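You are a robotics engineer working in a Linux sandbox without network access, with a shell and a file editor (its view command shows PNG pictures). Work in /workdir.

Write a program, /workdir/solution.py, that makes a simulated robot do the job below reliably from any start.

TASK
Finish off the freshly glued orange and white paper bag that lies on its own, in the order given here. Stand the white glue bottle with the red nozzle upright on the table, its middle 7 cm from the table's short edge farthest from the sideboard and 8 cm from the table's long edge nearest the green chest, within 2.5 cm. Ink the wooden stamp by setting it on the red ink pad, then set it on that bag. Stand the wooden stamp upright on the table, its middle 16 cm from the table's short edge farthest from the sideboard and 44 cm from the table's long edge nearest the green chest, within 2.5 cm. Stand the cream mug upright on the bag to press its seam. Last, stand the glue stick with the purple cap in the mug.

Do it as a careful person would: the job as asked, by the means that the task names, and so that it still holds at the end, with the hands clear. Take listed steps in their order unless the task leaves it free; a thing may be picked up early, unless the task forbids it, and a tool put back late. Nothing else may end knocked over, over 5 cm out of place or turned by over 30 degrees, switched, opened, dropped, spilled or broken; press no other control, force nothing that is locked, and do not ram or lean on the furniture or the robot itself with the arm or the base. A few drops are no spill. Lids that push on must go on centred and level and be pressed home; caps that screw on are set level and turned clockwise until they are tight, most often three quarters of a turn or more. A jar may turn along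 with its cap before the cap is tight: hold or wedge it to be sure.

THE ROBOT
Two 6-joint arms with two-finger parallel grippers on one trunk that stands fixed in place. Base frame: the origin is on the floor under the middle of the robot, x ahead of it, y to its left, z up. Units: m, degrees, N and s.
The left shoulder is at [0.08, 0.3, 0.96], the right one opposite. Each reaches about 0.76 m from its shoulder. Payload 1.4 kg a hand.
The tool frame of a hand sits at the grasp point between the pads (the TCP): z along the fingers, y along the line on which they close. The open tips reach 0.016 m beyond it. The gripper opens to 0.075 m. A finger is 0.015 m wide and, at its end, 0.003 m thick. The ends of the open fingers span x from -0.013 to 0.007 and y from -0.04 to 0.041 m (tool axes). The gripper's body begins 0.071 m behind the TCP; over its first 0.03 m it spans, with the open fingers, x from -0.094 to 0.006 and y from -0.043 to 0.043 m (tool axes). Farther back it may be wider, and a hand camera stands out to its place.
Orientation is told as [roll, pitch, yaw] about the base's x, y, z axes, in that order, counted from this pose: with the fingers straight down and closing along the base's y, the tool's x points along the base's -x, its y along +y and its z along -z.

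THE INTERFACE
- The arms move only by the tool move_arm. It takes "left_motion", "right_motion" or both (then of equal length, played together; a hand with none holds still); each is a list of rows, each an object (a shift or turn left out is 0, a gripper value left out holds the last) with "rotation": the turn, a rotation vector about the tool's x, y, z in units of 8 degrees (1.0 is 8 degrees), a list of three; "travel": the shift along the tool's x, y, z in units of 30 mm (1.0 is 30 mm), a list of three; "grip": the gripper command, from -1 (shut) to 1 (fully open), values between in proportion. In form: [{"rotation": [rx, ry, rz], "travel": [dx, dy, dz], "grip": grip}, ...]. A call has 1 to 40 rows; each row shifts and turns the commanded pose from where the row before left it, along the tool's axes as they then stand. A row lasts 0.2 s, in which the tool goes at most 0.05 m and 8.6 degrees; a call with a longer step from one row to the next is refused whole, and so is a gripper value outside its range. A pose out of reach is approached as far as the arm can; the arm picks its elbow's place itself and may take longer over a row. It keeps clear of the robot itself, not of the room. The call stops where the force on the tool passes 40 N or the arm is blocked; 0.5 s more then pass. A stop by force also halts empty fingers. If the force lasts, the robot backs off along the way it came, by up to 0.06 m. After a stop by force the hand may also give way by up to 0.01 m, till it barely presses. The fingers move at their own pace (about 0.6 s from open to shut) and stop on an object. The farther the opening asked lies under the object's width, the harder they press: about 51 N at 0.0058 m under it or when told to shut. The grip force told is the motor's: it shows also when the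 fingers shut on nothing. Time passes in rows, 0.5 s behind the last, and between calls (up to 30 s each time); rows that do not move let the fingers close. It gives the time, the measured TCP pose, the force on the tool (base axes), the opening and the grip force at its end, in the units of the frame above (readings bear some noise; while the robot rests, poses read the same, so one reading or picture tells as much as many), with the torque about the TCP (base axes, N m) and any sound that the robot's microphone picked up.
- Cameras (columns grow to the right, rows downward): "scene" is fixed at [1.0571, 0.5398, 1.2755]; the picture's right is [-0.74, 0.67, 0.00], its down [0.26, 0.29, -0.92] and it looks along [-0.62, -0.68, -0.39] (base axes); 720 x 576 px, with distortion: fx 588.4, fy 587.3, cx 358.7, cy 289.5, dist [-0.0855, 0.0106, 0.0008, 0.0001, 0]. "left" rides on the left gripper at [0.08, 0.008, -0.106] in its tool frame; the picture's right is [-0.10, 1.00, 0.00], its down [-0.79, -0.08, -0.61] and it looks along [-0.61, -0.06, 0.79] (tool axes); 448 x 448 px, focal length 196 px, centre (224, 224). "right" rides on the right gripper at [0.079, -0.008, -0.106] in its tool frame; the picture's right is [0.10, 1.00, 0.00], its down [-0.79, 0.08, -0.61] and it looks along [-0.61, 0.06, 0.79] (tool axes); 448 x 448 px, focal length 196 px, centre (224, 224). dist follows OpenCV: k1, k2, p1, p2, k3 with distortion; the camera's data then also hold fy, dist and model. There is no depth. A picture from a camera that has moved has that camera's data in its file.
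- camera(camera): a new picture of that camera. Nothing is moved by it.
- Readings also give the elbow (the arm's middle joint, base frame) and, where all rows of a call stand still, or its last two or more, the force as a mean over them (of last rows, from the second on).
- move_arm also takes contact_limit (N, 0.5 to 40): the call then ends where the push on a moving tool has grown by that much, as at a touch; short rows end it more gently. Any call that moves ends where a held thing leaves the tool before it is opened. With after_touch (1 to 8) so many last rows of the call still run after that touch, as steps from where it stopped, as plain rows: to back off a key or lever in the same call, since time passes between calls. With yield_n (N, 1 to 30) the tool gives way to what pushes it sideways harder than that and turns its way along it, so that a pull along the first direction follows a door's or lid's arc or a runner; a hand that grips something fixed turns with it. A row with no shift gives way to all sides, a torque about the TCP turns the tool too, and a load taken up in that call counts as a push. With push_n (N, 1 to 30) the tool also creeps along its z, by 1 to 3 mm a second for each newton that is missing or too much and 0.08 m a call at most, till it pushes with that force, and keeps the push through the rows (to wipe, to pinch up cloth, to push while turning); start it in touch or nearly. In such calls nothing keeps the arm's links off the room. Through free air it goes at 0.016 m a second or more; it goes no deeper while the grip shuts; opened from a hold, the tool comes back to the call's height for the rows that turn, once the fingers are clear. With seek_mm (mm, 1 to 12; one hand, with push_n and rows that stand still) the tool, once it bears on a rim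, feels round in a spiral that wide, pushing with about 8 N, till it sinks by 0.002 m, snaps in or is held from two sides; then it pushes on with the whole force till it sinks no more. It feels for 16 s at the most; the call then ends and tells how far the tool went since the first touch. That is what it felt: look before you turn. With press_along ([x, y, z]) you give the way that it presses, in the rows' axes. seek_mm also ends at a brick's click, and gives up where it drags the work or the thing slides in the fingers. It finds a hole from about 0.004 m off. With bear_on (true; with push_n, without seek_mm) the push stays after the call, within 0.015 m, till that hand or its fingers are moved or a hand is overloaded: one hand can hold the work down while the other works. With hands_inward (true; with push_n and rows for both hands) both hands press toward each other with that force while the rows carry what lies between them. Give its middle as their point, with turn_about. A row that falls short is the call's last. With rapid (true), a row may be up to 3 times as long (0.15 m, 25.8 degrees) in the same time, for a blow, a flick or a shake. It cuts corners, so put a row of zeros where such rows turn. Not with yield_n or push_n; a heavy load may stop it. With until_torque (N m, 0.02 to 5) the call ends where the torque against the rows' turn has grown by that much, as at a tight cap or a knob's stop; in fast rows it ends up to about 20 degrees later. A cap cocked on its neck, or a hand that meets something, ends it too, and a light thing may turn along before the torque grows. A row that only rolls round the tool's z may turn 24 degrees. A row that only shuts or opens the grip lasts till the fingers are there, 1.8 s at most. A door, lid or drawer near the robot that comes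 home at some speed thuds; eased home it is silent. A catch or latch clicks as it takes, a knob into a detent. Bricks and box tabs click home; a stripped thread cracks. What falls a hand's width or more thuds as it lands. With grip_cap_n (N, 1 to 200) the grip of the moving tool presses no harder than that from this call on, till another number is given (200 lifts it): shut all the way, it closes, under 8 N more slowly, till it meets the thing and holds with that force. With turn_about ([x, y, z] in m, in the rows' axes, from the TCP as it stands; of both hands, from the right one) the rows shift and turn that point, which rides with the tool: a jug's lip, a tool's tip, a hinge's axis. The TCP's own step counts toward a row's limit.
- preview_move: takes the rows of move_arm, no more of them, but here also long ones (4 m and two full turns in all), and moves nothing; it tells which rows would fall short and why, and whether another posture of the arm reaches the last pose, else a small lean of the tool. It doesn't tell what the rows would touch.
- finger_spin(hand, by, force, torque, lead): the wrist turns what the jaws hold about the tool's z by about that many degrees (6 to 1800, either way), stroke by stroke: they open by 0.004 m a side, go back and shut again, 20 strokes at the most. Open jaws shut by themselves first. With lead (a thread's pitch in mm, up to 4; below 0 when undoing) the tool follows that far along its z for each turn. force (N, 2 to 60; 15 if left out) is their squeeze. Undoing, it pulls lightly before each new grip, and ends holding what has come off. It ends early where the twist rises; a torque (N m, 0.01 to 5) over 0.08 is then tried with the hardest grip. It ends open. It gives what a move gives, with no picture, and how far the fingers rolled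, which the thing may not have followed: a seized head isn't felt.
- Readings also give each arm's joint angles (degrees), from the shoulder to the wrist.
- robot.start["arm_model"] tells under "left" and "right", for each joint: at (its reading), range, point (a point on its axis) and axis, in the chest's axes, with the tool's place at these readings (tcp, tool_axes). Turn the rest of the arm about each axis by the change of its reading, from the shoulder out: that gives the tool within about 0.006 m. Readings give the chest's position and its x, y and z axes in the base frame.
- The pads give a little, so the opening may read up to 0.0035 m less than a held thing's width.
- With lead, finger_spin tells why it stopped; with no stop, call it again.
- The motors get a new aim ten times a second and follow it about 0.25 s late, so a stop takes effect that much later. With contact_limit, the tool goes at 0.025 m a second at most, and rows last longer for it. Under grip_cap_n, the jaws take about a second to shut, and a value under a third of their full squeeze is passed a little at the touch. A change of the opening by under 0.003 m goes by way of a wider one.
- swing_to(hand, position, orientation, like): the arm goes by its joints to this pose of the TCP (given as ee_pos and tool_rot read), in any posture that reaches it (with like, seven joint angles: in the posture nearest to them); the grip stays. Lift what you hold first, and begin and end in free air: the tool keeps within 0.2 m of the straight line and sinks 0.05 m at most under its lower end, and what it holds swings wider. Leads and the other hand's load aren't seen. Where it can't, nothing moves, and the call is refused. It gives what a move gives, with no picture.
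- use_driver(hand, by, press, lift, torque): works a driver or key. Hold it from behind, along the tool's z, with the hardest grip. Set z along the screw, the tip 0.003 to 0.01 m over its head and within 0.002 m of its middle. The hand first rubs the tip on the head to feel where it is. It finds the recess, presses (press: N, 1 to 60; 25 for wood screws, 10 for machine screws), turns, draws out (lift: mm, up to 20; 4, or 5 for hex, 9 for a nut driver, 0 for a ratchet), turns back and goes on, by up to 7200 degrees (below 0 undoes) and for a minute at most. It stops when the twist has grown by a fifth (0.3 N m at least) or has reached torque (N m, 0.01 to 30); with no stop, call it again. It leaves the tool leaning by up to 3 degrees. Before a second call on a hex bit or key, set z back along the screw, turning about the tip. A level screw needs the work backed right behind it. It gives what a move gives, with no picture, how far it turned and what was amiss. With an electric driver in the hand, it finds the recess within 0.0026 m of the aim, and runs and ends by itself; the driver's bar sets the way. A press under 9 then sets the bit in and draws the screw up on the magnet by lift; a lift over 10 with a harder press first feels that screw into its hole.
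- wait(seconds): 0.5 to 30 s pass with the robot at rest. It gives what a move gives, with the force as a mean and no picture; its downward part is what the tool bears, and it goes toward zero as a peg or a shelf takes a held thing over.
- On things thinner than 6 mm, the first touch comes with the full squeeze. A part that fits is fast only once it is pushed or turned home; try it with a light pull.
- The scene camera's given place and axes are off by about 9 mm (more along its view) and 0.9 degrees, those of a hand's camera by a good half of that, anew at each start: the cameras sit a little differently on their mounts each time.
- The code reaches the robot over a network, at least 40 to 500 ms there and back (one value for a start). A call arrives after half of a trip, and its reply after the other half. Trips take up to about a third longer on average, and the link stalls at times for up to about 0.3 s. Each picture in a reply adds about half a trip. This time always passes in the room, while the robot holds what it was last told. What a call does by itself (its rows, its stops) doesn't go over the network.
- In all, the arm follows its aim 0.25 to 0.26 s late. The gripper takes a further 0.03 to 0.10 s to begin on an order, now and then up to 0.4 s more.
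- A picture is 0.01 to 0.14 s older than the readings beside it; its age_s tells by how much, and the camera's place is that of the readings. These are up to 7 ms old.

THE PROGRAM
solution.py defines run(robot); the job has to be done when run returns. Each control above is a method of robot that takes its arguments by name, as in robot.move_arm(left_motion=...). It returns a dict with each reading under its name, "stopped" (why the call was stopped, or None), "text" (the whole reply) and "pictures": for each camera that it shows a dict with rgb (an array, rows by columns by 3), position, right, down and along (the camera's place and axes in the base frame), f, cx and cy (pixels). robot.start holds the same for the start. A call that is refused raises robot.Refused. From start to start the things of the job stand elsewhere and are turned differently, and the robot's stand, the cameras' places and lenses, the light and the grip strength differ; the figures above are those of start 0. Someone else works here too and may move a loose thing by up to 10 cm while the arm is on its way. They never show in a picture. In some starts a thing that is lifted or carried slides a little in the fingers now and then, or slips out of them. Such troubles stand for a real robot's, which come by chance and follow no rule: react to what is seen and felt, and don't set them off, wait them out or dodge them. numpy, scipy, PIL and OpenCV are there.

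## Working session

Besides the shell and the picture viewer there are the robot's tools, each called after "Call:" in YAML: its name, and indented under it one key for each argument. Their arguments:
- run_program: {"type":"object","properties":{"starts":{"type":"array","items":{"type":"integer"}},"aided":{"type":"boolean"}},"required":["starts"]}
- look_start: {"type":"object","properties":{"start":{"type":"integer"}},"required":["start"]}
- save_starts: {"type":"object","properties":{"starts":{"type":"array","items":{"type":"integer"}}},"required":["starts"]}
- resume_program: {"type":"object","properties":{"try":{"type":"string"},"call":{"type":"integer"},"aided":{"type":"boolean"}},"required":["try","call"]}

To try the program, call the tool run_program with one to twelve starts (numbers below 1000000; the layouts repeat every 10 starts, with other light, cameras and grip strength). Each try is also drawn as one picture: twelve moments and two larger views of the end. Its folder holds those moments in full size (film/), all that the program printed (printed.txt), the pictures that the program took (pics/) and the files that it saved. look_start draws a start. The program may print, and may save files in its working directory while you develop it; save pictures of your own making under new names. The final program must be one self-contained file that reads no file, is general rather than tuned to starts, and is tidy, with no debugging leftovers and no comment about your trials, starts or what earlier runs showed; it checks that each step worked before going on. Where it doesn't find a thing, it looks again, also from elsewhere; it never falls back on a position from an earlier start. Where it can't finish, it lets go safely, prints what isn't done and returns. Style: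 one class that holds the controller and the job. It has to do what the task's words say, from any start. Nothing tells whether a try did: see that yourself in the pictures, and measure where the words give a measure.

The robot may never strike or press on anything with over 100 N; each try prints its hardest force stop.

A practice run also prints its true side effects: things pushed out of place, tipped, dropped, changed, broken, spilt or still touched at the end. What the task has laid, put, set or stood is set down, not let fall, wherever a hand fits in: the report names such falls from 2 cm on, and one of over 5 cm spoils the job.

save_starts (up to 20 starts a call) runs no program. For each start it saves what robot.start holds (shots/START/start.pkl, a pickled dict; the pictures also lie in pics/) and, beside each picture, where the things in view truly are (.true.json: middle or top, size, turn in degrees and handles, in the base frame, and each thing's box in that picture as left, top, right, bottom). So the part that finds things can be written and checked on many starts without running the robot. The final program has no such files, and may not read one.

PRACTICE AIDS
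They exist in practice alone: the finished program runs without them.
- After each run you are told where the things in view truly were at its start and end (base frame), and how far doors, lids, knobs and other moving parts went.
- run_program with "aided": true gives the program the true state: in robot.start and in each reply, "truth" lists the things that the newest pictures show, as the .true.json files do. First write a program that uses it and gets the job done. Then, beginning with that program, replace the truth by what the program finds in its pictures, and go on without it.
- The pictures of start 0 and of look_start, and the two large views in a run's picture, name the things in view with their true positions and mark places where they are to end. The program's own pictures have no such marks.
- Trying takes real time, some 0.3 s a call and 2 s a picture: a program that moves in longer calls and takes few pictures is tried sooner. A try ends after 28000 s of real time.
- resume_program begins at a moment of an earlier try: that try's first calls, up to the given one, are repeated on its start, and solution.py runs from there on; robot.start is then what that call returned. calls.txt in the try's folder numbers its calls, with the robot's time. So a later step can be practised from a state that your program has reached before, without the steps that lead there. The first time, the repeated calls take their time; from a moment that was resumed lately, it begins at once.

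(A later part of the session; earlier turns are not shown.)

```bash
cd /workdir; cat dev/p1.py
```

```text
    # ------------------------------------------------------------------ the things' shapes

    @staticmethod
    def lathe(colour, profile, half=(1, 1), squareness=2, sides=24):
        """A convex part: rings at the profile's (height, radius), stretched by half."""
        angle = (np.arange(sides) + 0.5) * 2 * np.pi / sides
        ring = np.c_[np.cos(angle), np.sin(angle)]
        ring = np.sign(ring) * np.abs(ring) ** (2 / squareness) * half
        rings = np.array([np.c_[ring * radius, np.full(sides, z)] for z, radius in profile])
        return Record(colour=colour, rings=rings, corners=rings.reshape(-1, 3))

    def build_thing(self, name, parts, key, rests):
        """key is the point searched for first; rests are the (turn, height) in which it can lie."""
        surface, probes = [], []
        for part in parts:
            for low, high in zip(part.rings, part.rings[1:]):
                steps = int(np.linalg.norm(high - low, axis=1).max() / 0.003) + 2
                surface.append(np.linspace(low, high, steps).reshape(-1, 3))
            middle = (part.corners.min(0) + part.corners.max(0)) / 2
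            outer = part.rings[np.ptp(part.rings, axis=1).any(1)]
            rings = np.linspace(outer[0], outer[-1], 3)[:, ::max(outer.shape[1] // 6, 1)]
            weight = np.sqrt(np.prod(np.sort(np.ptp(part.corners, axis=0))[1:]))
            probes.append((part.colour, middle + 0.7 * (rings.reshape(-1, 3) - middle), weight))
        surface = np.concatenate(surface)
        surface = surface[np.unique(np.rint(surface / 0.003), axis=0, return_index=True)[1]]
        rests = [self.pose((0, 0, height), np.radians(turn)) for turn, height in rests]
        return Record(name=name, parts=parts, surface=surface, probes=probes, key=np.array(key),
                      middle=(surface.min(0) + surface.max(0)) / 2, rests=rests, pose=None, held=False)

    def build_things(self):
        """Each thing's origin is in the middle of its foot, with z along its upright axis."""
        lathe, upright = self.lathe, ((0, 0, 0), 0)
        bottle = [
            lathe("white", [(0, 0), (0, 0.86), (0.005, 1), (0.076, 1), (0.083, 0.86), (0.088, 0.55)],
                  (0.0265, 0.015), 3.2, 36),
            lathe("white", [(0.088, 0.015), (0.103, 0.015), (0.103, 0)]),
            lathe("red", [(0.108, 0.0085), (0.12, 0.0075), (0.133, 0.004), (0.135, 0.002)], sides=12)]
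        stamp = [
            lathe("wood", [(0.003, 0), (0.003, 1), (0.018, 1), (0.018, 0)], (0.031, 0.013), 10, 36),
            lathe("wood", [(0.018, 0.008), (0.036, 0.0065)], sides=12),
            lathe("wood", [(0.036, 0.0065), (0.05, 0.0125), (0.058, 0.0155), (0.065, 0.016),
                           (0.072, 0.0125), (0.078, 0.002)])]
        mug = [lathe("cream", [(0, 0), (0, 0.036), (0.005, 0.039), (0.095, 0.039), (0.095, 0.0345),
                               (MUG_FLOOR, 0.0345), (MUG_FLOOR, 0)], sides=64)]
        bow = np.array([(0.039, 0, 0.074), (0.058, 0, 0.076), (0.071, 0, 0.06), (0.067, 0, 0.04),
                        (0.054, 0, 0.027), (0.039, 0, 0.022)])
        for start, end in zip(bow, bow[1:]):
            tube = lathe("cream", [(0, 0.006), (np.linalg.norm(end - start), 0.006)], sides=12)
            place = self.pose(start, (0, np.arctan2(*(end - start)[::2]), 0))
            mug.append(Record(colour="cream", rings=self.apply(place, tube.rings),
                              corners=self.apply(place, tube.corners)))
        stick = [lathe("white", [(0, 0), (0, 0.0122), (0.057, 0.0122)]),
                 lathe("purple", [(0.057, 0.012), (0.094, 0.012), (0.097, 0.009), (0.097, 0)])]
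        pad = [lathe("ink", [(0, 1), (0, 1), (0, 0)], (0.048, 0.029), 60)]
        bag = [lathe("paper", [(0, 1), (0, 1), (0, 0)], (0.0815, 0.0515), 200)]
        things = [
            self.build_thing("glue stick", stick, (0, 0, 0.078), [upright, ((90, 0, 0), 0.012)]),
            self.build_thing("glue bottle", bottle, (0, 0, 0.118),
                             [upright, ((90, 0, 0), 0.015), ((0, 90, 0), 0.0265)]),
            self.build_thing("stamp", stamp, (0, 0, 0.06),
                             [upright, ((87, 0, 0), 0.013), ((0, 104, 0), 0.032)]),
            self.build_thing("mug", mug, (0, 0, 0.06), [upright, ((90, 0, 0), 0.039)]),
            self.build_thing("ink pad", pad, (0, 0, 0), [((0, 0, 0), 0.014)]),
            self.build_thing("bag", bag, (0, 0, 0), [((0, 0, 0), 0.002)])]
        return {thing.name: thing for thing in things}

    # ------------------------------------------------------------------ the arms' model

    def build_arm(self, hand):
        model = self.reading["arm_model"][hand]
        points, axes = np.array(model["point"])[JOINTS], np.array(model["axis"])[JOINTS]
        angles, sense = np.radians(model["at"])[JOINTS], np.sign(axes[0, 2])
        outward = np.array([np.cos(sense * angles[0]), np.sin(sense * angles[0]), 0])
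        forearm = points[3] - points[2]
        wrist = points[4] + axes[4] * ((points[5] - points[4]) @ axes[4])
        tool = self.read_pose(hand)
        first = len(SCENE_SPREAD) + len(ARM_SPREAD) * HANDS.index(hand)
        mount = np.linalg.inv(tool) @ self.camera_pose(self.reading["pictures"][hand])
        return Record(
            hand=hand, sense=sense, limits=np.radians(model["range"])[JOINTS],
            base=np.r_[points[0, :2], points[1, 2]] + self.reading["chest position"],
            shoulder=(points[1] - points[0]) @ outward, upper=np.linalg.norm(points[2] - points[1]),
            fore=np.linalg.norm(forearm), wrist=np.linalg.norm(wrist - points[3]),
            kink=np.arctan2(forearm @ outward, forearm[2]) - angles[1] - angles[2],
            tcp=np.array(model["tool_axes"]) @ (model["tcp"] - wrist),
            errors=np.arange(first, first + len(ARM_SPREAD)), given_mount=mount, mount=mount,
            command=tool, residual=(np.zeros(3), np.zeros(6)), load=None, grasp=None)

    def read_pose(self, hand):
        turn = Rotation.from_euler("xyz", self.reading[hand + "_tool_rot"], degrees=True)
        return self.pose(self.reading[hand + "_ee_pos"], axes=turn.as_matrix() * [-1, 1, -1])

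    def opening(self, arm):
        return self.reading[arm.hand + "_grip_width"]

    def chain(self, arm, angles):
        """For joint angles (... x 6): a point on and the direction of each axis, and the tool's pose."""
        swing, roll, spin = (arm.sense * angles[..., i, None] for i in (0, 4, 5))
        outward = np.concatenate([np.cos(swing), np.sin(swing), 0 * swing], -1)
        across = np.cross(UP, outward)
        slopes = np.cumsum(angles[..., 1:4], -1)

        def along(slope):
            return np.sin(slope)[..., None] * outward + np.cos(slope)[..., None] * UP

        shoulder = arm.base + arm.shoulder * outward
        elbow = shoulder + arm.upper * along(slopes[..., 0])
        bend = elbow + arm.fore * along(slopes[..., 1] + arm.kink)
        wrist = bend + arm.wrist * along(slopes[..., 2])
        hinge = along(slopes[..., 2] + np.pi / 2)
        roll = roll - arm.sense * np.pi / 2
        z = np.cos(roll) * along(slopes[..., 2]) - np.sin(roll) * across
        x = np.cos(spin) * hinge + np.sin(spin) * np.cross(z, hinge)
        axes = np.stack([x, np.cross(z, x), z], -1)
        points = np.stack([arm.base + 0 * wrist, shoulder, elbow, bend, wrist, wrist], -2)
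        directions = np.stack([UP + 0 * z, across, across, across, hinge, z], -2)
        return points, directions, self.pose(wrist + axes @ arm.tcp, axes=axes)

    @staticmethod
    def solve(arm, poses):
        """Joint angles for tool poses, and how far they stay from any limit (below 0: out of reach)."""
        x, z = poses[..., :3, 0], poses[..., :3, 2]
        wrist = poses[..., :3, 3] - poses[..., :3, :3] @ arm.tcp - arm.base
        swing = np.arctan2(wrist[..., 1], wrist[..., 0])
        cos, sin = np.cos(swing), np.sin(swing)
        slope = np.arctan2(z[..., 0] * cos + z[..., 1] * sin, z[..., 2]) % (2 * np.pi)
        roll = np.pi / 2 - arm.sense * np.arcsin(np.clip(z[..., 1] * cos - z[..., 0] * sin, -1, 1))
        hinge = np.stack([np.cos(slope) * cos, np.cos(slope) * sin, -np.sin(slope)], -1)
        spin = arm.sense * np.arctan2((np.cross(hinge, x) * z).sum(-1), (hinge * x).sum(-1))
        out = np.hypot(wrist[..., 0], wrist[..., 1]) - arm.shoulder - arm.wrist * np.sin(slope)
        height = wrist[..., 2] - arm.wrist * np.cos(slope)
        stretch = (out ** 2 + height ** 2 - arm.upper ** 2 - arm.fore ** 2) / (2 * arm.upper * arm.fore)
        fold = np.arccos(np.clip(stretch, -1, 1))
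        lean = np.arctan2(out, height) - np.arctan2(arm.fore * np.sin(fold), arm.upper + arm.fore * np.cos(fold))
        elbow = fold - arm.kink
        angles = np.stack([arm.sense * swing, lean, elbow, slope - lean - elbow, roll, spin], -1)
        slack = np.minimum(angles - arm.limits[:, 0], arm.limits[:, 1] - angles).min(-1)
        return angles, np.minimum(slack, (fold - 0.25) / 2.5)

    def error_effects(self, arm, read):
        """How each of the arm's errors displaces the tool from where it is read (6 x errors)."""
        points, directions, _ = self.chain(arm, self.solve(arm, read)[0])
        twists = np.c_[np.cross(directions, read[:3, 3] - points), directions]
        masses = [(1.4, points[1:3].mean(0)), (1.0, points[2:4].mean(0)), (0.8, points[4]),
                  (0.8, points[4] + 0.07 * directions[5])]
        sag = [twists[joint] * sum(np.cross(place - points[joint], -9.8 * mass * UP) @ directions[joint]
                                   for mass, place in masses[joint - 1:]) for joint in range(1, 5)]
        return np.c_[twists.T, np.array(sag).T, np.kron(np.eye(2), read[:3, :3])]

    def tool_error(self, arm, read):
        """The calibrated error, with what the last picture showed beyond it if that was taken nearby."""
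        place, residual = arm.residual
        nearness = np.exp(-(np.linalg.norm(read[:3, 3] - place) / 0.15) ** 2)
        return self.error_effects(arm, read) @ self.error[arm.errors] + nearness * residual

    def tool(self, arm):
        """Where the tool truly is."""
        read = self.read_pose(arm.hand)
        return self.displaced(read, self.tool_error(arm, read))

    def as_read(self, arm, pose):
        """What the arm reads when its tool truly is at pose."""
        read = pose
        for _ in range(2):
            read = self.displaced(pose, -self.tool_error(arm, read))
        return read

    @staticmethod
    def gripper_parts(opening):
        """The gripper as convex parts in the tool frame; only the fingers' outlines are exact."""
        def finger(side, colour, *sections):
            corners = [(x, side * (opening / 2 + y), z) for z, back, thick, back_thick in sections
                       for x, y in ((0.003, 0), (0.003, thick), (back, 0), (back, back_thick))]
            return Record(colour=colour, corners=np.array(corners))

        def block(*spans):
            return Record(colour=None, corners=np.array(list(itertools.product(*spans))))

        tip, waist, root = (0.016, -0.002, 0.0028, 0.0025), (-0.04, -0.041, 0.022, 0.008), (-0.062, -0.09, 0.029, 0.02)
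        return ([finger(side, "steel", tip, waist) for side in (-1, 1)]
                + [finger(side, None, waist, root) for side in (-1, 1)]
                + [block((0.003, -0.09), (-0.052, 0.052), (-0.056, -0.09)),
                   block((-0.012, -0.07), (-0.03, 0.03), (-0.09, -0.15))])

    @staticmethod
    def hand_spheres(opening):
        """Spheres (x, y, z, radius) in the tool frame that fill the fingers, body and camera."""
        spheres = []
        for z in (0.014, 0.009, 0.004, -0.002, -0.009, -0.017, -0.026, -0.037, -0.05):
            radius = np.interp(-z, (-0.016, 0.05), (0.0015, 0.013))
            back = np.interp(-z, (-0.016, 0, 0.037, 0.05), (-0.006, -0.014, -0.045, -0.08))
            count = int((0.005 - back - 2 * radius) / max(1.4 * radius, 0.004)) + 2
            for x, side in itertools.product(np.linspace(back + radius, 0.005 - radius, count), (-1, 1)):
                spheres.append((x, side * (opening / 2 + radius), z, radius))
        spheres += [(x, y, -0.074, 0.022) for x in np.linspace(-0.078, -0.012, 4)
                    for y in np.linspace(-0.04, 0.04, 5)]
        spheres += [(-0.044, 0, z, 0.036) for z in (-0.1, -0.125, -0.15, -0.175)]
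        spheres += [(x, 0, -0.108, 0.012) for x in (0, 0.02, 0.04, 0.06)]
        return np.array(spheres + [(0.085, 0, -0.109, 0.023), (-0.08, 0, -0.1, 0.028)])

    def arm_spheres(self, arm, poses, opening):
        """Centres (poses x spheres x 3) and radii of spheres that fill the hand and the forearm."""
        hand = self.hand_spheres(opening)
        points, directions, _ = self.chain(arm, self.solve(arm, poses)[0])
        links = np.linspace(points[:, 3], points[:, 2], 6, axis=1)
        motor = points[:, 4:5] - 0.06 * directions[:, 4:5]
        centres = np.concatenate([self.apply(poses, hand[:, :3]), links, motor], 1)
        return centres, np.r_[hand[:, 3], np.full(7, 0.047)]
```

```bash
cd /workdir; cat dev/p2.py
```

```text
    # ------------------------------------------------------------------ pictures

    def camera_pose(self, picture):
        left, _, right = np.linalg.svd(np.array([picture[key] for key in ("right", "down", "along")]).T)
        return self.pose(picture["position"], axes=left @ right)

    def make_view(self, name, picture):
        """A picture with its lens, the pose at which it was read and the pixels free of the robot."""
        arm = self.arms.get(name)
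        view = Record(arm=arm, rgb=np.asarray(picture["rgb"]), read=self.camera_pose(picture), colours={},
                      focal=np.array([picture["f"], picture.get("fy", picture["f"])]),
                      centre=np.array([picture["cx"], picture["cy"]]),
                      distortion=np.array(picture.get("dist", np.zeros(5))), change=self.error[:6].copy())
        if arm:
            view.read = view.read @ np.linalg.inv(arm.given_mount)
            view.effects = self.error_effects(arm, view.read)
            view.change, view.opening = view.effects @ self.error[arm.errors], self.opening(arm)
        self.place_view(view)
        robot = np.zeros(view.rgb.shape[:2], np.uint8)
        for other in self.arms.values():
            if other is arm:
                robot |= cv2.dilate(self.silhouette(view, self.gripper_parts(view.opening), view.origin),
                                    np.ones((7, 7) if self.matched else (21, 21)))
                continue
            centres, radii = self.arm_spheres(other, self.tool(other)[None], self.opening(other))
            for pixel, depth, radius in zip(*self.project(view, centres[0]), radii):
                if depth > 0.06:
                    cv2.circle(robot, np.int32(pixel).tolist(), int(view.focal[0] * (radius + 0.006) / depth), 1, -1)
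        view.free = (1 - robot).astype(np.float32)
        return view

    def place_view(self, view):
        view.origin = self.displaced(view.read, view.change)
        view.pose = view.origin @ view.arm.mount if view.arm else view.origin

    def take_view(self, name):
        """A new picture; once the robot is calibrated, it refines the calibration too."""
        view = self.make_view(name, self.robot.camera(camera=name)["pictures"][name])
        if not view.arm:
            self.scenes = self.scenes[:2] + [view]
        elif self.matched:
            self.locate_view(view)
        return view

    @staticmethod
    def distort(view, flat):
        k1, k2, p1, p2, k3 = view.distortion
        x, y = flat[..., 0], flat[..., 1]
        r = np.minimum(x * x + y * y, 2)
        gain = 1 + r * (k1 + r * (k2 + r * k3))
        return np.stack([x * gain + 2 * p1 * x * y + p2 * (r + 2 * x * x),
                         y * gain + 2 * p2 * x * y + p1 * (r + 2 * y * y)], -1)

    def project(self, view, points):
        """Pixels and depths of points; points behind the camera land far outside the picture."""
        local = (points - view.pose[:3, 3].astype(points.dtype)) @ view.pose[:3, :3].astype(points.dtype)
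        depth = local[..., 2]
        flat = np.where(depth[..., None] > 0.005, local[..., :2] / np.maximum(depth, 0.005)[..., None], 20)
        return (self.distort(view, flat) if view.distortion.any() else flat) * view.focal + view.centre, depth

    def on_table(self, view, pixels):
        """Where the rays through pixels meet the table's plane."""
        flat = seen = (pixels - view.centre) / view.focal
        for _ in range(4 * view.distortion.any()):
            flat = flat + seen - self.distort(view, flat)
        rays = np.c_[flat, np.ones(len(flat))] @ view.pose[:3, :3].T
        return view.pose[:3, 3] + rays * (TABLE_TOP - view.pose[2, 3]) / rays[:, 2:]

    def plane_motion(self, view, points):
        """How points seen on the table's plane move as the view is displaced (n x 2 x 6)."""
        rays = points - view.pose[:3, 3]
        onto_plane = np.eye(3) - rays[:, :, None] * UP / rays[:, 2, None, None]
        return (onto_plane @ self.point_motion(points, view.origin[:3, 3]))[:, :2]

    def silhouette(self, view, parts, pose):
        mask = np.zeros(view.rgb.shape[:2], np.uint8)
        for part in parts:
            pixels, depth = self.project(view, self.apply(pose, part.corners))
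            if (depth > 0.005).sum() > 2:
                corners = np.int32(np.clip(pixels[depth > 0.005] - 0.5, -2000, 2000) * 8)
                cv2.fillConvexPoly(mask, cv2.convexHull(corners), 1, shift=3)
        return mask

    # ------------------------------------------------------------------ calibration

    def plan_view(self, view):
        """The picture laid on the table's plane: where cloth and other things are, and the check pattern."""
        pixels, depth = self.project(view, GRID)
        image = self.sample(self.blur(view.rgb, 0.6), pixels)
        footprint = depth ** 2 / (view.focal[0] * (view.pose[2, 3] - TABLE_TOP))
        seen = cv2.erode(np.uint8((self.sample(view.free, pixels) > 0.99) & (footprint < 0.009)), np.ones((3, 3))) > 0
        light = image.sum(-1) + 12
        redness, warmth = (image[..., 0] - image[..., 1]) / light, (image[..., 1] - image[..., 2]) / light
        plain = seen & (np.abs(warmth + 0.01) < 0.05) & (light < 480) & (np.abs(redness - 0.03) < 0.25)
        checked = (self.blur(plain & (redness < -0.025), 6) > 0.05) & (self.blur(plain & (redness > 0.05), 6) > 0.05)
        cloth = cv2.morphologyEx(np.uint8(plain & checked), cv2.MORPH_CLOSE, np.ones((3, 3))).astype(np.float32)
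        other = seen & ~plain & (light > 90) & (cloth == 0)
        inner = cv2.erode(cloth, np.ones((3, 3)))

        def mean(values, sigma):
            return self.blur(values * inner, sigma) / (self.blur(inner, sigma) + 1e-4)

        pattern = []
        for values, sigma, weight in ((redness, 7, 1.0), (np.log(light), 3, 0.6)):
            detail = mean(values, 1) - mean(values, sigma)
            pattern.append(weight * inner * np.clip(detail / np.sqrt(mean(detail ** 2, 7) + 2e-5), -2, 2))
        return Record(seen=seen, cloth=cloth, inner=inner, layout=cloth - other, pattern=np.stack(pattern, -1),
                      orange=seen & (warmth > 0.12) & (redness > 0.05))

    def update_reference(self):
        plans = [self.plan_view(view) for view in self.scenes]
        count = sum(plan.inner for plan in plans)
        self.reference = Record(pattern=sum(plan.pattern for plan in plans) / np.maximum(count, 1)[..., None],
                                inner=np.minimum(count, 1), change=self.error[:6].copy(),
                                layout=np.clip(sum(plan.layout for plan in plans), -1, 1))

    def correlate(self, plan, reach, with_layout=False):
        """For patches of a plan view: how well each fits the reference at shifts of up to reach cells.

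        The check repeats; the layout of cloth and other things tells which repeat is the right one.
        """
        half, reference = 10, self.reference
        size, span = (2 * half + 1,) * 2, half + reach
        cover = cv2.blur(plan.inner * cv2.blur(reference.inner, (reach, reach)), size)
        known = cv2.blur(np.abs(plan.layout * reference.layout), size)
        own_energy, energy = (plan.pattern ** 2).sum(-1), (reference.pattern ** 2).sum(-1)
        points, fits = [], []
        for i, j in itertools.product(*(range(span, length - span, 12) for length in cover.shape)):
            if cover[i, j] < 0.35 and not (with_layout and known[i, j] > 0.5):
                continue
            patch = np.s_[i - half:i + half + 1, j - half:j + half + 1]
            window = np.s_[i - span:i + span + 1, j - span:j + span + 1]

            def slide(fixed, moving):
                return cv2.matchTemplate(fixed[window], moving[patch], cv2.TM_CCORR)

            fit = slide(reference.pattern, plan.pattern) / np.sqrt(
                (slide(energy, plan.inner) + 25) * (slide(reference.inner, own_energy) + 25))
            fits.append(fit + 0.7 * slide(reference.layout, plan.layout) / np.prod(size) if with_layout else fit)
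            weight = plan.inner[patch] * reference.inner[patch] + 1e-3
            points.append((GRID[patch] * weight[..., None]).sum((0, 1), float) / weight.sum(dtype=float))
        return np.reshape(points, (-1, 3)), np.reshape(fits, (-1, 2 * reach + 1, 2 * reach + 1))

    def search_view(self, view):
        """Tries the displacements that the calibration still leaves open and takes the one that fits best."""
        effects = np.zeros((6, len(self.error)))
        effects[:, view.arm.errors] = view.effects
        scene = self.scenes[0]
        ahead = self.on_table(view, view.centre * np.array([[0.5, 0.2], [1.5, 0.2], [1, 0.6]]))
        effects -= np.linalg.lstsq(self.plane_motion(view, ahead).reshape(6, 6),
                                   self.plane_motion(scene, ahead).reshape(6, 6), rcond=1e-2)[0] @ np.eye(6, len(self.error))
        root = np.linalg.cholesky(effects @ self.error_covariance @ effects.T + np.diag((1.5 * VIEW_SPREAD) ** 2))
        spread = np.linalg.norm(self.plane_motion(view, ahead) @ root, axis=2).mean()
        reach = int(np.clip(3 * spread / CELL, 7, 32))
        points, fits = self.correlate(self.plan_view(view), reach, with_layout=True)
        if len(points) < 8:
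            return 0
        motion = self.plane_motion(view, points) @ root / CELL
        patches = np.arange(len(points))[:, None]

        def score(tries):
            cells = np.clip(np.rint(motion @ tries.T).astype(int) + reach, 0, 2 * reach)
            return fits[patches, cells[:, 0], cells[:, 1]].sum(0) - 0.2 * (tries ** 2).sum(1)

        tries = self.random.normal(size=(30 * reach ** 2, 6))
        tries = tries[np.argsort(-score(tries))[:3 * reach]]
        step = np.linalg.cholesky(np.linalg.inv(np.einsum("kai,kaj->ij", motion, motion) / len(points) / 6 + 2 * np.eye(6)))
        for size in np.geomspace(0.8, 0.1, 10):
            near = tries[:, None] + size * self.random.normal(size=(len(tries), 40, 6)) @ step.T
            near[:, 0] = tries
            scores = score(near.reshape(-1, 6)).reshape(len(tries), -1)
            tries, scores = near[np.arange(len(tries)), scores.argmax(1)], scores.max(1)
        best = tries[scores.argmax()]
        rivals = np.linalg.norm(motion @ (tries - best).T, axis=1).mean(0) > 6
        view.change = view.change + root @ best
        self.place_view(view)
        return scores.max() - scores[rivals].max(initial=0)

    def match_view(self, view):
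        """Pairs the view's pixels with the scene camera's where both show the same bit of cloth."""
        reach, own, theirs = 4, [], []
        for point, fit in zip(*self.correlate(self.plan_view(view), reach)):
            i, j = np.unravel_index(fit.argmax(), fit.shape)
            if fit[i, j] > 0.55 and 0 < min(i, j) and max(i, j) < 2 * reach:
                before, after = fit[[i - 1, i], [j, j - 1]], fit[[i + 1, i], [j, j + 1]]
                peak = (i, j) + (after - before) / (4 * fit[i, j] - 2 * after - 2 * before + 1e-9)
                own.append(point)
                theirs.append(point + CELL * np.r_[peak - reach, 0])
        if len(own) < 8:
            return False
        scene = Record(**{**vars(self.scenes[0]), "change": self.reference.change})
        self.place_view(scene)
        view.pairs = self.project(view, np.array(own))[0], self.project(scene, np.array(theirs))[0]
        return True

    def adjust(self):
        """Fits the scene camera's, the arms' and each picture's errors to all pixel pairs."""
        count = len(self.error)
        for _ in range(5):
            normal, pull, views = np.diag(self.error_spread ** -2.0), -self.error / self.error_spread ** 2, []
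            for view in self.matched:
                own, theirs = self.on_table(view, view.pairs[0]), self.on_table(self.scenes[0], view.pairs[1])
                rows = np.zeros((2 * len(own) + 6, 6 + count))
                rows[:-6, :6] = self.plane_motion(view, own).reshape(-1, 6)
                rows[:-6, 6:12] = -self.plane_motion(self.scenes[0], theirs).reshape(-1, 6)
                rows[-6:, :6], rows[-6:, 6 + view.arm.errors] = np.eye(6), -view.effects
                gaps, residual = (theirs - own)[:, :2], view.change - view.effects @ self.error[view.arm.errors]
                if view.fresh:
                    trust = np.ones(len(gaps))
                else:
                    trust = 1 / (1 + (gaps ** 2).sum(1) / 0.002 ** 2)
                view.fresh = False
                weights = np.r_[np.repeat(trust, 2) / 0.0015 ** 2, VIEW_SPREAD ** -2.0]
                block, side = rows.T @ (rows * weights[:, None]), rows.T @ (weights * np.r_[gaps.ravel(), -residual])
                inverse = np.linalg.inv(block[:6, :6])
                normal += block[6:, 6:] - block[6:, :6] @ inverse @ block[:6, 6:]
                pull += side[6:] - block[6:, :6] @ inverse @ side[:6]
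                views.append((view, inverse @ side[:6], inverse @ block[:6, 6:]))
            self.error_covariance = np.linalg.inv(normal)
            step = self.error_covariance @ pull
            self.error += step
            for view, alone, coupling in views:
                view.change = view.change + alone - coupling @ step
            for view in self.scenes:
                view.change = self.error[:6].copy()
            for view in self.matched + self.scenes:
                self.place_view(view)
        if np.abs(self.error[:6] - self.reference.change).max() > 0.0005:
            self.update_reference()

    def locate_view(self, view):
        """Adds a hand picture to the calibration, if its cloth can be matched beyond doubt."""
        arm = view.arm
        view.change = view.effects @ self.error[arm.errors]
        self.place_view(view)
        expected = view.change
        if self.search_view(view) > 1.5 and self.match_view(view):
            view.fresh = True
            self.matched.append(view)
            self.adjust()
            arm.residual = view.read[:3, 3], view.change - view.effects @ self.error[arm.errors]
            return True
        view.change = expected
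        self.place_view(view)
        return False

    def calibrate_mount(self, arm, views):
        """Finds how the camera sits on the hand from the open fingers' outlines."""
        fingers = Record(name="fingers", parts=self.gripper_parts(views[0].opening), middle=np.zeros(3))
        fixed = [Record(**{**vars(view), "pose": np.linalg.inv(self.pose((0, 0, 0))) @ arm.given_mount, "free": np.ones_like(view.free)})
                 for view in views]
        start = self.shifted(np.eye(4), -arm.given_mount[:3, 3])
        for view in fixed:
            view.pose = start @ view.pose
        pose, quality = self.fit(fingers, start, fixed, [0.004] * 3 + [0.006] * 3, reach=0.012, centre=np.zeros(3))
        arm.mount = np.linalg.inv(pose) @ start @ arm.given_mount
        return quality

    def calibrate(self, views):
        """Calibrates on the given hand pictures, beginning with the one that matches most clearly."""
        for arm in self.arms.values():
            self.calibrate_mount(arm, [view for view in views if view.arm is arm])
        self.update_reference()
        clarity = []
        for view in views:
            self.place_view(view)
            clarity.append(self.search_view(view))
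        waiting = [views[i] for i in np.argsort(clarity)[::-1]]
        for _ in range(2):
            waiting = [view for view in waiting if not self.locate_view(view)]
        for view in self.matched:
            self.match_view(view)
        self.adjust()
        for view in waiting:
            view.change = view.effects @ self.error[view.arm.errors]
            self.place_view(view)
        return clarity
```

```bash
cd /workdir; cat dev/p3.py; cat dev/off.py dev/t1.py; cat solution.py
```

```text
    # ------------------------------------------------------------------ finding things

    def colour(self, view, name):
        """How much each pixel looks like the named material (0 to 1); "shades" is for finding edges."""
        if not view.colours:
            level = np.log(self.blur(view.rgb, 0.6) + 6)
            red, yellow = level[..., 0] - level[..., 1], level[..., 1] - level[..., 2]
            view.colours["shades"] = np.stack([level.max(-1), 2 * red, 2 * yellow], -1)
        if name not in view.colours:
            light, red, yellow = np.moveaxis(view.colours["shades"] / (1, 2, 2), -1, 0)

            def band(values, low, high, soft=0.06):
                return np.clip(np.minimum(values - low, high - values) / soft + 0.5, 0, 1)

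            def white():
                pale = np.maximum(band(yellow, 0.09, 0.7) * band(light, 3.6, 9, 0.3), band(light, 4.95, 9, 0.25))
                return band(red, -0.1, 0.17) * band(yellow, -0.08, 0.7) * pale

            view.colours[name] = {
                "white": white,
                "cream": lambda: band(red, -0.03, 0.19) * band(yellow, 0.085, 0.46) * band(light, 3.5, 9, 0.3),
                "wood": lambda: band(red, 0.2, 0.55) * band(yellow, 0.27, 0.75),
                "purple": lambda: band(red, 0.08, 0.65) * band(yellow, -1, -0.2, 0.1),
                "red": lambda: band(red, 0.65, 9, 0.2) * band(yellow, -0.25, 0.4),
                "ink": lambda: band(red, 0.4, 1.1, 0.1) * band(yellow, -0.1, 0.22),
                "paper": lambda: np.maximum(white(), band(red, 0.05, 0.75) * band(yellow, 0.2, 9)),
                "steel": lambda: band(red, -0.08, 0.3) * band(yellow, -0.08, 0.36) * band(light, 0, 4.7, 0.6),
            }[name]().astype(np.float32)
        return view.colours[name]

    def unhidden(self, view, thing, pose):
        """The view's free pixels, less those where other known things stand in front of this one."""
        free, eye = view.free, view.pose[:3, 3]
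        if thing.name in self.things:
            distance = np.linalg.norm(self.apply(pose, thing.middle)[0] - eye)
            for other in self.things.values():
                if other is thing or other.pose is None or len(other.rests) == 1:
                    continue
                if len(thing.rests) == 1 or np.linalg.norm(self.apply(other.pose, other.middle)[0] - eye) < distance:
                    free = free * (1 - cv2.dilate(self.silhouette(view, other.parts, other.pose), np.ones((3, 3))))
        return free

    def outline(self, view, thing, pose, free):
        """Points on the thing's visible outline: in space, in the picture, outward normals and colours."""
        mask, found = self.silhouette(view, thing.parts, pose).astype(np.float32), []
        for part in thing.parts:
            corners = self.apply(pose, part.corners)
            pixels, depth = self.project(view, corners)
            if part.colour is None or depth.min() < 0.01:
                continue
            hull = cv2.convexHull(pixels.astype(np.float32), returnPoints=False)[:, 0]
            sides = pixels[np.roll(hull, -1)] - pixels[hull]
            lengths = np.linalg.norm(sides, axis=1) + 1e-9
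            marks = np.arange(0.5, lengths.sum(), max(2.5, lengths.sum() / 150))
            side = np.searchsorted(np.cumsum(lengths), marks)
            share = ((np.cumsum(lengths)[side] - marks) / lengths[side])[:, None]
            points = share * corners[hull[side]] + (1 - share) * corners[np.roll(hull, -1)[side]]
            normals = sides[side, ::-1] * (1, -1) / lengths[side, None]
            pixels = self.project(view, points)[0]
            if len(points):
                beside = pixels[:, None] + normals[:, None] * np.array([[2.0], [-2.0]])
                keep = (self.sample(mask, beside)[:, 0] < 0.5) & (self.sample(free, beside).min(1) > 0.9)
                if keep.any():
                    found.append((points[keep], pixels[keep], normals[keep], part.colour))
        return found

    def edge_profiles(self, view, pixels, normals, colour, reach):
        """At half-pixel steps along each normal: how much the picture looks like the rim of that material."""
        steps = np.arange(-reach - 4, reach + 4.1, 0.5)
        places = pixels[:, None] + normals[:, None] * steps[:, None]
        inside = self.sample(np.ones_like(view.free), places) > 0.99
        along = normals[:, None, ::-1] * (1, -1)
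        shades = sum(self.sample(self.colour(view, "shades"), places + k * along) for k in (-1, 0, 1)) / 3
        member = cv2.blur(self.sample(self.colour(view, colour), places), (5, 1))
        change = np.linalg.norm(shades[:, 9:-7] - shades[:, 7:-9], axis=-1) * inside[:, 11:-5] * inside[:, 5:-11]
        return steps[8:-8], change / (change + 0.15) * (0.1 + member[:, 3:-13]) * (1 - 0.5 * member[:, 13:-3]), change

    def fit(self, thing, pose, views, spread, reach=0.008, centre=None):
        """Moves the thing's outline onto the edges in the views; spread tells how far it may have to go."""
        start, spread = pose, np.array(spread)
        frees = [self.unhidden(view, thing, pose) for view in views]
        for distance in np.geomspace(reach, 0.0015, 6):
            rows, gaps, weights = [], [], []
            for view, free in zip(views, frees):
                for points, pixels, normals, colour in self.outline(view, thing, pose, free):
                    depth = self.project(view, points)[1]
                    span = int(np.clip(distance * view.focal[0] / np.median(depth), 2, 24))
                    steps, profiles, change = self.edge_profiles(view, pixels, normals, colour, span)
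                    best = np.clip((profiles * np.exp(-0.5 * (steps / span) ** 2)).argmax(1), 2, len(steps) - 3)
                    around = best[:, None] + np.arange(-2, 3)
                    sharp = np.take_along_axis(change, around, 1) ** 3 + 1e-12
                    gaps.append((steps[around] * sharp).sum(1) / sharp.sum(1))
                    slope = np.stack([((self.project(view, points + 1e-4 * axis)[0] - pixels) * normals).sum(1)
                                      for axis in np.eye(3)], 1) / 1e-4
                    rows.append((slope[:, None] @ self.point_motion(points, pose[:3, 3] if centre is None else centre))[:, 0])
                    weights.append((profiles[np.arange(len(best)), best] ** 2, np.full(len(best), 0.6 + 0.2 * span)))
            if not rows:
                return start, None
            rows, gaps = np.concatenate(rows), np.concatenate(gaps)
            weights, tolerance = np.concatenate(weights, 1)
            moved, step = self.difference(pose, start), np.zeros(6)
            for widening in (3, 2, 1, 1, 1):
                trust = weights / (1 + ((gaps - rows @ step) / (widening * tolerance)) ** 2) ** 2 / tolerance ** 2
                step = np.linalg.solve(rows.T @ (rows * trust[:, None]) + np.diag(spread ** -2.0),
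                                       rows.T @ (trust * gaps) - moved / spread ** 2)
            pose = self.displaced(pose, step)
        return pose, self.agreement(thing, pose, views, frees)

    def agreement(self, thing, pose, views, frees):
        """How well the thing at this pose agrees with the views (0 to 1); None if too little of it shows."""
        scores, weights = [], []
        for view, free in zip(views, frees):
            edges = [self.edge_profiles(view, pixels, normals, colour, 1)[1].max(1)
                     for _, pixels, normals, colour in self.outline(view, thing, pose, free)]
            if sum(map(len, edges)) < 12:
                continue
            matches, shares = [], []
            for part in thing.parts:
                area = self.silhouette(view, [part], pose) * free
                if part.colour and area.sum() > 8:
                    matches.append((area * self.colour(view, part.colour)).sum() / area.sum())
                    shares.append(np.sqrt(area.sum()))
            if matches:
                edges = np.concatenate(edges)
                scores.append(np.clip(edges / 0.35, 0, 1).mean() * np.average(matches, weights=shares))
                weights.append(np.sqrt(len(edges)))
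        return np.average(scores, weights=weights) if scores else None

    def colour_votes(self, views, colour, points):
        """For points (n x m x 3): the share of the views in which each has that colour."""
        votes, seen = 0, 0.3
        for view in views:
            pixels = self.project(view, points.astype(np.float32))[0]
            free = self.sample(view.free, pixels)
            votes, seen = votes + free * self.sample(self.colour(view, colour), pixels), seen + free
        return votes / seen

    def candidates(self, thing, views, near=None):
        """The resting poses in which the thing's colours agree best with the views."""
        flat = len(thing.rests) == 1
        places = GRID[::3, ::3].astype(float)
        allowed = np.ones(places.shape[:2], bool)
        if self.table is not None:
            allowed = (self.apply(np.linalg.inv(self.table), places)[..., :2] > -0.02).all(-1)
        if near is not None:
            allowed &= np.linalg.norm(places[..., :2] - near[:2], axis=-1) < 0.2
        poses, scores = [], []
        for rest in thing.rests:
            key = self.apply(rest, thing.key)[0]
            votes = self.colour_votes(views, thing.probes[-1 if thing.name != "mug" else 0][0], places + key[2] * UP)
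            if flat:
                size = np.ptp(thing.surface[:, :2], axis=0) / (3 * CELL)
                votes = self.blur(votes, size.min() / 4) - 0.8 * self.blur(votes, size.mean() / 1.5)
            else:
                votes = self.blur(votes, 0.7 if thing.name != "mug" else 3)
            peaks = allowed & (votes > cv2.dilate(votes, np.ones((9, 9))) - 0.05)
            spots = places[peaks][np.argsort(-votes[peaks])[:400]]
            turned = self.pose(turn=np.radians(np.arange(0, 180 if flat else 360, 10))[:, None] * UP) @ rest
            turned = self.shifted(turned, -self.apply(turned, thing.key)[:, 0] * (1, 1, 0))
            tries = (self.pose(spots)[:, None] @ turned).reshape(-1, 4, 4)
            if not len(tries):
                continue
            score = np.average([self.colour_votes(views, colour, self.apply(tries, points)).mean(1)
                                for colour, points, _ in thing.probes], 0, [probe[2] for probe in thing.probes])
            if flat:
                around = thing.parts[0].rings[0] + 0.014 * np.sign(thing.parts[0].rings[0])
                around = np.linspace(around, np.roll(around, 1, 0), 4)[1:].reshape(-1, 3)
                around = around[np.unique(np.rint(around / 0.03), axis=0, return_index=True)[1]]
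                score -= self.colour_votes(views, thing.parts[0].colour, self.apply(tries, around)).mean(1)
            chosen = []
            for index in np.argsort(-score):
                middle = self.apply(tries[index], thing.middle)[0]
                if all(np.linalg.norm(middle - other) > 0.02 for other in chosen):
                    chosen.append(middle)
                    poses.append(tries[index])
                    scores.append(score[index])
                if len(chosen) == 4:
                    break
        return [poses[i] for i in np.argsort(scores)[::-1][:7] if scores[i] > 0.55 * max(scores)]

    def fit_resting(self, thing, pose, views):
        """Fits a thing that rests on the table or on something flat; one that lies may also lie askew."""
        level = len(thing.rests) == 1 or pose[2, 2] > 0.99
        return self.fit(thing, pose, views, [0.01, 0.01, 0.0007, 0.003, 0.003, 0.3] if level
                        else [0.01, 0.01, 0.002, 0.03, 0.03, 0.2])

    def search(self, thing, views, near=None):
        """The pose that agrees best with the views, and how well."""
        fits = [self.fit_resting(thing, pose, views) for pose in self.candidates(thing, views, near)]
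        return max(((pose, quality or 0) for pose, quality in fits), key=lambda fit: fit[1], default=(None, 0))

    # ------------------------------------------------------------------ the table

    def find_table(self, views, work):
        """The table's corner by the work: x along the short edge, y along the long edge by the chest.

        The cloth hangs down, so an edge is only taken from cameras that look at it from above the table.
        """
        plans = [self.plan_view(view) for view in views]
        cells = [(GRID[plan.layout > 0][::3, :2], GRID[plan.seen & (plan.layout <= 0)][::3, :2]) for plan in plans]

        def edge(direction):
            inward = np.array([np.cos(direction), np.sin(direction)])
            bins = work[:2] @ inward + np.arange(-0.6, 0, 0.001)
            cloth, bare = np.zeros((2, len(bins) - 1))
            for view, (inside, outside) in zip(views, cells):
                visible = bins[1:] < view.pose[:2, 3] @ inward - 0.005
                for total, points in ((cloth, inside), (bare, outside)):
                    close = np.linalg.norm(points - work[:2], axis=1) < 0.5
                    total += visible * np.histogram(points[close] @ inward, bins)[0]
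            window = np.ones(8)
            within = np.convolve(cloth, window)[7:]
            beyond = np.convolve(cloth, window)[:-7]
            score = np.minimum(within - 2 * beyond, np.convolve(bare, window)[:-7]) - 0.3 * (np.cumsum(cloth) - beyond)
            return score.max(), bins[score.argmax()], inward

        def corner(direction):
            return np.sqrt(max(edge(direction)[0], 0) * max(edge(direction + np.pi / 2)[0], 0))

        direction = max(np.radians(np.arange(-135, 135, 3)), key=corner)
        for step in (0.5, 0.1):
            direction = max(direction + np.radians(np.arange(-5, 6) * step), key=corner)
        edges = edge(direction), edge(direction + np.pi / 2)
        place = sum((offset - EDGE_ROUNDING) * inward for _, offset, inward in edges)
        return self.pose(np.r_[place, TABLE_TOP], direction * UP), min(score for score, _, _ in edges)

import sys,time; sys.path.insert(0,'/workdir/dev')
from lib import load,truth,table,pickle,np,cv2,json
from mont import mont
from sol import *
np.set_printoptions(precision=1,suppress=True,linewidth=200)
def draw(B,view,items,k=1.5):
    im=cv2.resize(view.rgb[...,::-1],None,fx=k,fy=k,interpolation=cv2.INTER_CUBIC)
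    for thing,pose in items:
        if pose is None: continue
        for _,px,_,_ in B.outline(view,thing,pose,np.ones_like(view.free)):
            for p in px: cv2.circle(im,np.int32((p*k-.5)*4).tolist(),3,(0,255,0),-1,shift=2)
    return im
def from_log(run,idx):
    log=pickle.load(open(f'/workdir/runs/{run}/log.pkl','rb'))
    B=BagFinisher(Record(start=log[0])); B.scenes=[B.make_view('scene',log[0]['pictures']['scene'])]
    V=[B.make_view(h,log[0]['pictures'][h]) for h in HANDS]
    for i in idx:
        B.reading=log[i]; V.append(B.make_view(log[i]['tag'],log[i]['pictures'][log[i]['tag']]))
    return B,V,log
NAMES={'glue bottle':'glue bottle','stamp':'rubber stamp','mug':'mug','glue stick':'glue stick','ink pad':'ink pad','bag':'folded bag blank'}
def true_pose(T,name):
    t=T[NAMES[name]]; P=BagFinisher.pose; yaw=np.radians(t.get('yaw',0))
    if name=='bag':
        c=np.array(t['corners']); d=c[0]-c[3]; return P(np.r_[c.mean(0)[:2],.752],UP*np.arctan2(d[1],d[0]))
    if name=='ink pad': return P(t['top'],UP*yaw)
    if name=='glue bottle': return P(t['centre'],UP*yaw)@P(turn=(np.radians(t['tilt']),0,0))@P((0,0,-.0495))
    return P(np.r_[t['centre'][:2],t['foot_top_z'][0]],UP*yaw)@P((-.019*(name=='mug'),0,0))
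from off import *
ims=[]
for run,s in(('004_start7',7),('004_start16',16)):
    B,V,log=from_log(run,[3,9,11,17,19,26,29,32]); t=time.time()
    print('clarity',np.array(B.calibrate(V)),'matched',len(B.matched),round(time.time()-t,1))
    print('scene',B.error[:3]*1000,np.degrees(B.error[3:6]))
    for a in B.arms.values():
        d=B.difference(a.mount,a.given_mount); print(a.hand,np.degrees(B.error[a.errors][:10]),B.error[a.errors][10:13]*1000,'mount',d[:3]*1000,np.degrees(d[3:]))
    for v in B.matched: r=v.change-v.effects@B.error[v.arm.errors]; print('  ',len(v.pairs[0]),r[:3]*1000,np.degrees(r[3:]),end=';')
    print()
    T=truth(s); views=V+B.scenes
    t=time.time(); tb,sc=B.find_table(views,true_pose(T,'ink pad')[:3,3]); print('table',(tb[:3,3]-table(s)[0])*1000,np.degrees(np.arctan2(tb[1,0],tb[0,0])),sc,round(time.time()-t,1)); B.table=tb
    for n,th in B.things.items():
        t=time.time(); F=[B.fit_resting(th,p,views) for p in B.candidates(th,views)]; th.pose,q=max(F,key=lambda f:f[1] or 0)
        d=B.difference(th.pose,true_pose(T,n)); print(n,[round(float(f[1] or 0),2) for f in F],d[:3]*1000,np.degrees(d[3:]),round(time.time()-t,1))
    it=[(t,t.pose) for t in B.things.values()]
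    for i in(2,4,8): ims.append(draw(B,V[i],it+[(Record(parts=B.gripper_parts(.075)),V[i].origin)],1.15))
mont(ims,'/workdir/dev/a.png',3)
import numpy as np
from scipy.spatial.transform import Rotation as Rot
R0=np.diag([-1.,1,-1])
def rpy(a): return Rot.from_euler('xyz',a,degrees=True).as_matrix()@R0
def arm_geometry(start,hand):
    m=start['arm_model'][hand]; k=[0,1,3,4,5,6]
    P=np.array(m['point'])[k]; A=np.array(m['axis'])[k]; q=np.radians(np.array(m['at'])[k]); s=np.sign(A[0,2])
    e=np.array([np.cos(s*q[0]),np.sin(s*q[0]),0]); fore=P[3]-P[2]
    W=P[4]+A[4]*((P[5]-P[4])@A[4])
    return dict(s=s,base=np.array([P[0,0],P[0,1],P[1,2]])+start['chest position'],out=(P[1]-P[0])@e,upper=np.linalg.norm(P[2]-P[1]),fore=np.linalg.norm(fore),
        bend=np.arctan2(fore@e,fore[2])-q[1]-q[2],wrist=np.linalg.norm(W-P[3]),tcp=np.array(m['tool_axes'])@(m['tcp']-W),range=np.radians(np.array(m['range'])[k]))
def fk(g,q):
    s=g['s']; psi=s*q[0]; e=np.array([np.cos(psi),np.sin(psi),0]); up=np.array([0,0,1.])
    d=lambda a:np.sin(a)*e+np.cos(a)*up
    phi=q[1]+q[2]+q[3]
    W=g['base']+g['out']*e+g['upper']*d(q[1])+g['fore']*d(q[1]+q[2]+g['bend'])+g['wrist']*d(phi)
    u=d(phi+np.pi/2); z=Rot.from_rotvec(u*s*(q[4]-np.pi/2)).apply(d(phi)); x=Rot.from_rotvec(z*s*q[5]).apply(u)
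    R=np.stack([x,np.cross(z,x),z],1)
    return W+R@g['tcp'],R
def ik(g,p,R):
    s=g['s']; W=p-R@g['tcp']-g['base']; psi=np.arctan2(W[...,1],W[...,0]); c,sn=np.cos(psi),np.sin(psi)
    z=R[...,2]; x=R[...,0]; ze=z[...,0]*c+z[...,1]*sn; zn=-z[...,0]*sn+z[...,1]*c
    phi=np.arctan2(ze,z[...,2])%(2*np.pi)
    q5=np.pi/2-s*np.arcsin(np.clip(zn,-1,1))
    u=np.stack([np.cos(phi)*c,np.cos(phi)*sn,-np.sin(phi)],-1)
    q6=s*np.arctan2((np.cross(u,x)*z).sum(-1),(u*x).sum(-1))
    r=np.hypot(W[...,0],W[...,1])-g['out']-g['wrist']*np.sin(phi); h=W[...,2]-g['wrist']*np.cos(phi)
    a,b=g['upper'],g['fore']; cb=(r*r+h*h-a*a-b*b)/(2*a*b); be=np.arccos(np.clip(cb,-1,1))
    q2=np.arctan2(r,h)-np.arctan2(b*np.sin(be),a+b*np.cos(be)); q3=be-g['bend']
    q=np.stack([s*psi,q2,q3,phi-q2-q3,q5,q6],-1)
    m=np.minimum(q-g['range'][:,0],g['range'][:,1]-q).min(-1)
    return q,np.minimum(m,np.where(cb<1,be,1-cb))
import pickle
def run(robot):
    log=[]
    def keep(tag,r,pics):
        d={k:v for k,v in r.items() if k!='pictures'}
        d['pictures']={c:dict(p) for c,p in pics.items()}
        d['tag']=tag
        log.append(d); return r
    S={'r':keep('start',robot.start,robot.start['pictures'])}
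    G={h:arm_geometry(robot.start,h) for h in('left','right')}
    def go(h,p,R,grip=None,scene=False):
        r=S['r']; q,m=ik(G[h],p,R)
        if m<0.03: print('skip',p,np.degrees(q).round()); return
        p0,Ra=np.array(r[h+'_ee_pos']),rpy(r[h+'_tool_rot']); rv=Rot.from_matrix(Ra.T@R).as_rotvec()
        n=int(max(np.linalg.norm(p-p0)/0.03,np.degrees(np.linalg.norm(rv))/7,1))+1
        rows=[]
        for i in range(n):
            Ri=Ra@Rot.from_rotvec(rv*i/n).as_matrix()
            row={'travel':list(Ri.T@(p-p0)/n/0.03),'rotation':list(np.degrees(rv)/n/8)}
            if grip is not None: row['grip']=grip
            rows.append(row)
        r=S['r']=robot.move_arm(**{h+'_motion':rows+[{}]*(4 if grip is not None else 1)})
        e=np.array(r[h+'_ee_pos'])-p; er=np.degrees(Rot.from_matrix(rpy(r[h+'_tool_rot'])@R.T).as_rotvec())
        print(h,round(r['t'],1),p,'err',np.round(e*1000,1),np.round(er,1),r[h+'_force'],r[h+'_joint angles'],r['stopped'],r[h+'_grip_width'])
        pics=dict(robot.camera(camera=h)['pictures'])
        if scene: pics.update(robot.camera(camera='scene')['pictures'])
        keep(h,r,pics)
    for p,a in [((.36,-.25,.92),(0,0,0)),((.36,-.25,.86),(0,0,0)),((.33,-.15,.86),(0,0,0)),((.33,-.15,.86),(0,0,45)),((.33,-.15,.86),(0,0,90)),((.36,-.1,.9),(0,-20,30)),((.36,-.1,.88),(0,10,30)),((.36,-.1,.9),(30,0,30)),((.36,-.1,.9),(-30,0,30)),
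        ((.45,-.1,.92),(0,-20,0)),((.55,-.1,.92),(0,-30,10)),((.65,-.1,.92),(0,-45,15)),((.68,-.12,.87),(0,-50,15)),((.70,-.12,.86),(0,-55,35)),((.68,-.2,.94),(0,-50,0)),((.66,-.25,.92),(0,-40,0)),((.55,-.2,.96),(0,-30,0)),((.5,-.25,.92),(0,-10,0)),((.45,-.1,.98),(0,-15,0)),((.45,-.15,1.1),(0,-25,0))]:
        go('right',np.array(p),rpy(a))
    go('right',np.array([.36,-.05,.84]),rpy([0,-10,20]),scene=True)
    for g in (0,-1,1): go('right',np.array([.36,-.05,.84]),rpy([0,-10,20]),grip=g)
    go('right',np.array([.36,-.15,.95]),rpy([0,0,0]))
    go('right',np.array([.3,-.45,.95]),rpy([0,0,0]))
    for p,a in [((.4,.2,.95),(0,0,0)),((.35,.05,.9),(0,0,-40)),((.45,.0,.92),(0,-20,-30)),((.55,.05,.92),(0,-30,-20)),((.65,.05,.9),(0,-45,-20)),((.68,.05,.88),(0,-52,-20)),((.65,-.05,.92),(0,-50,-30)),((.5,-.1,.95),(0,-35,-45)),((.4,.0,.9),(0,-15,-30))]:
        go('left',np.array(p),rpy(a))
    for g in (1,0,-1,1): go('left',np.array([.33,-.02,.83]),rpy([0,-10,-30]),grip=g,scene=g==1)
    pickle.dump(log,open('log.pkl','wb'))
```

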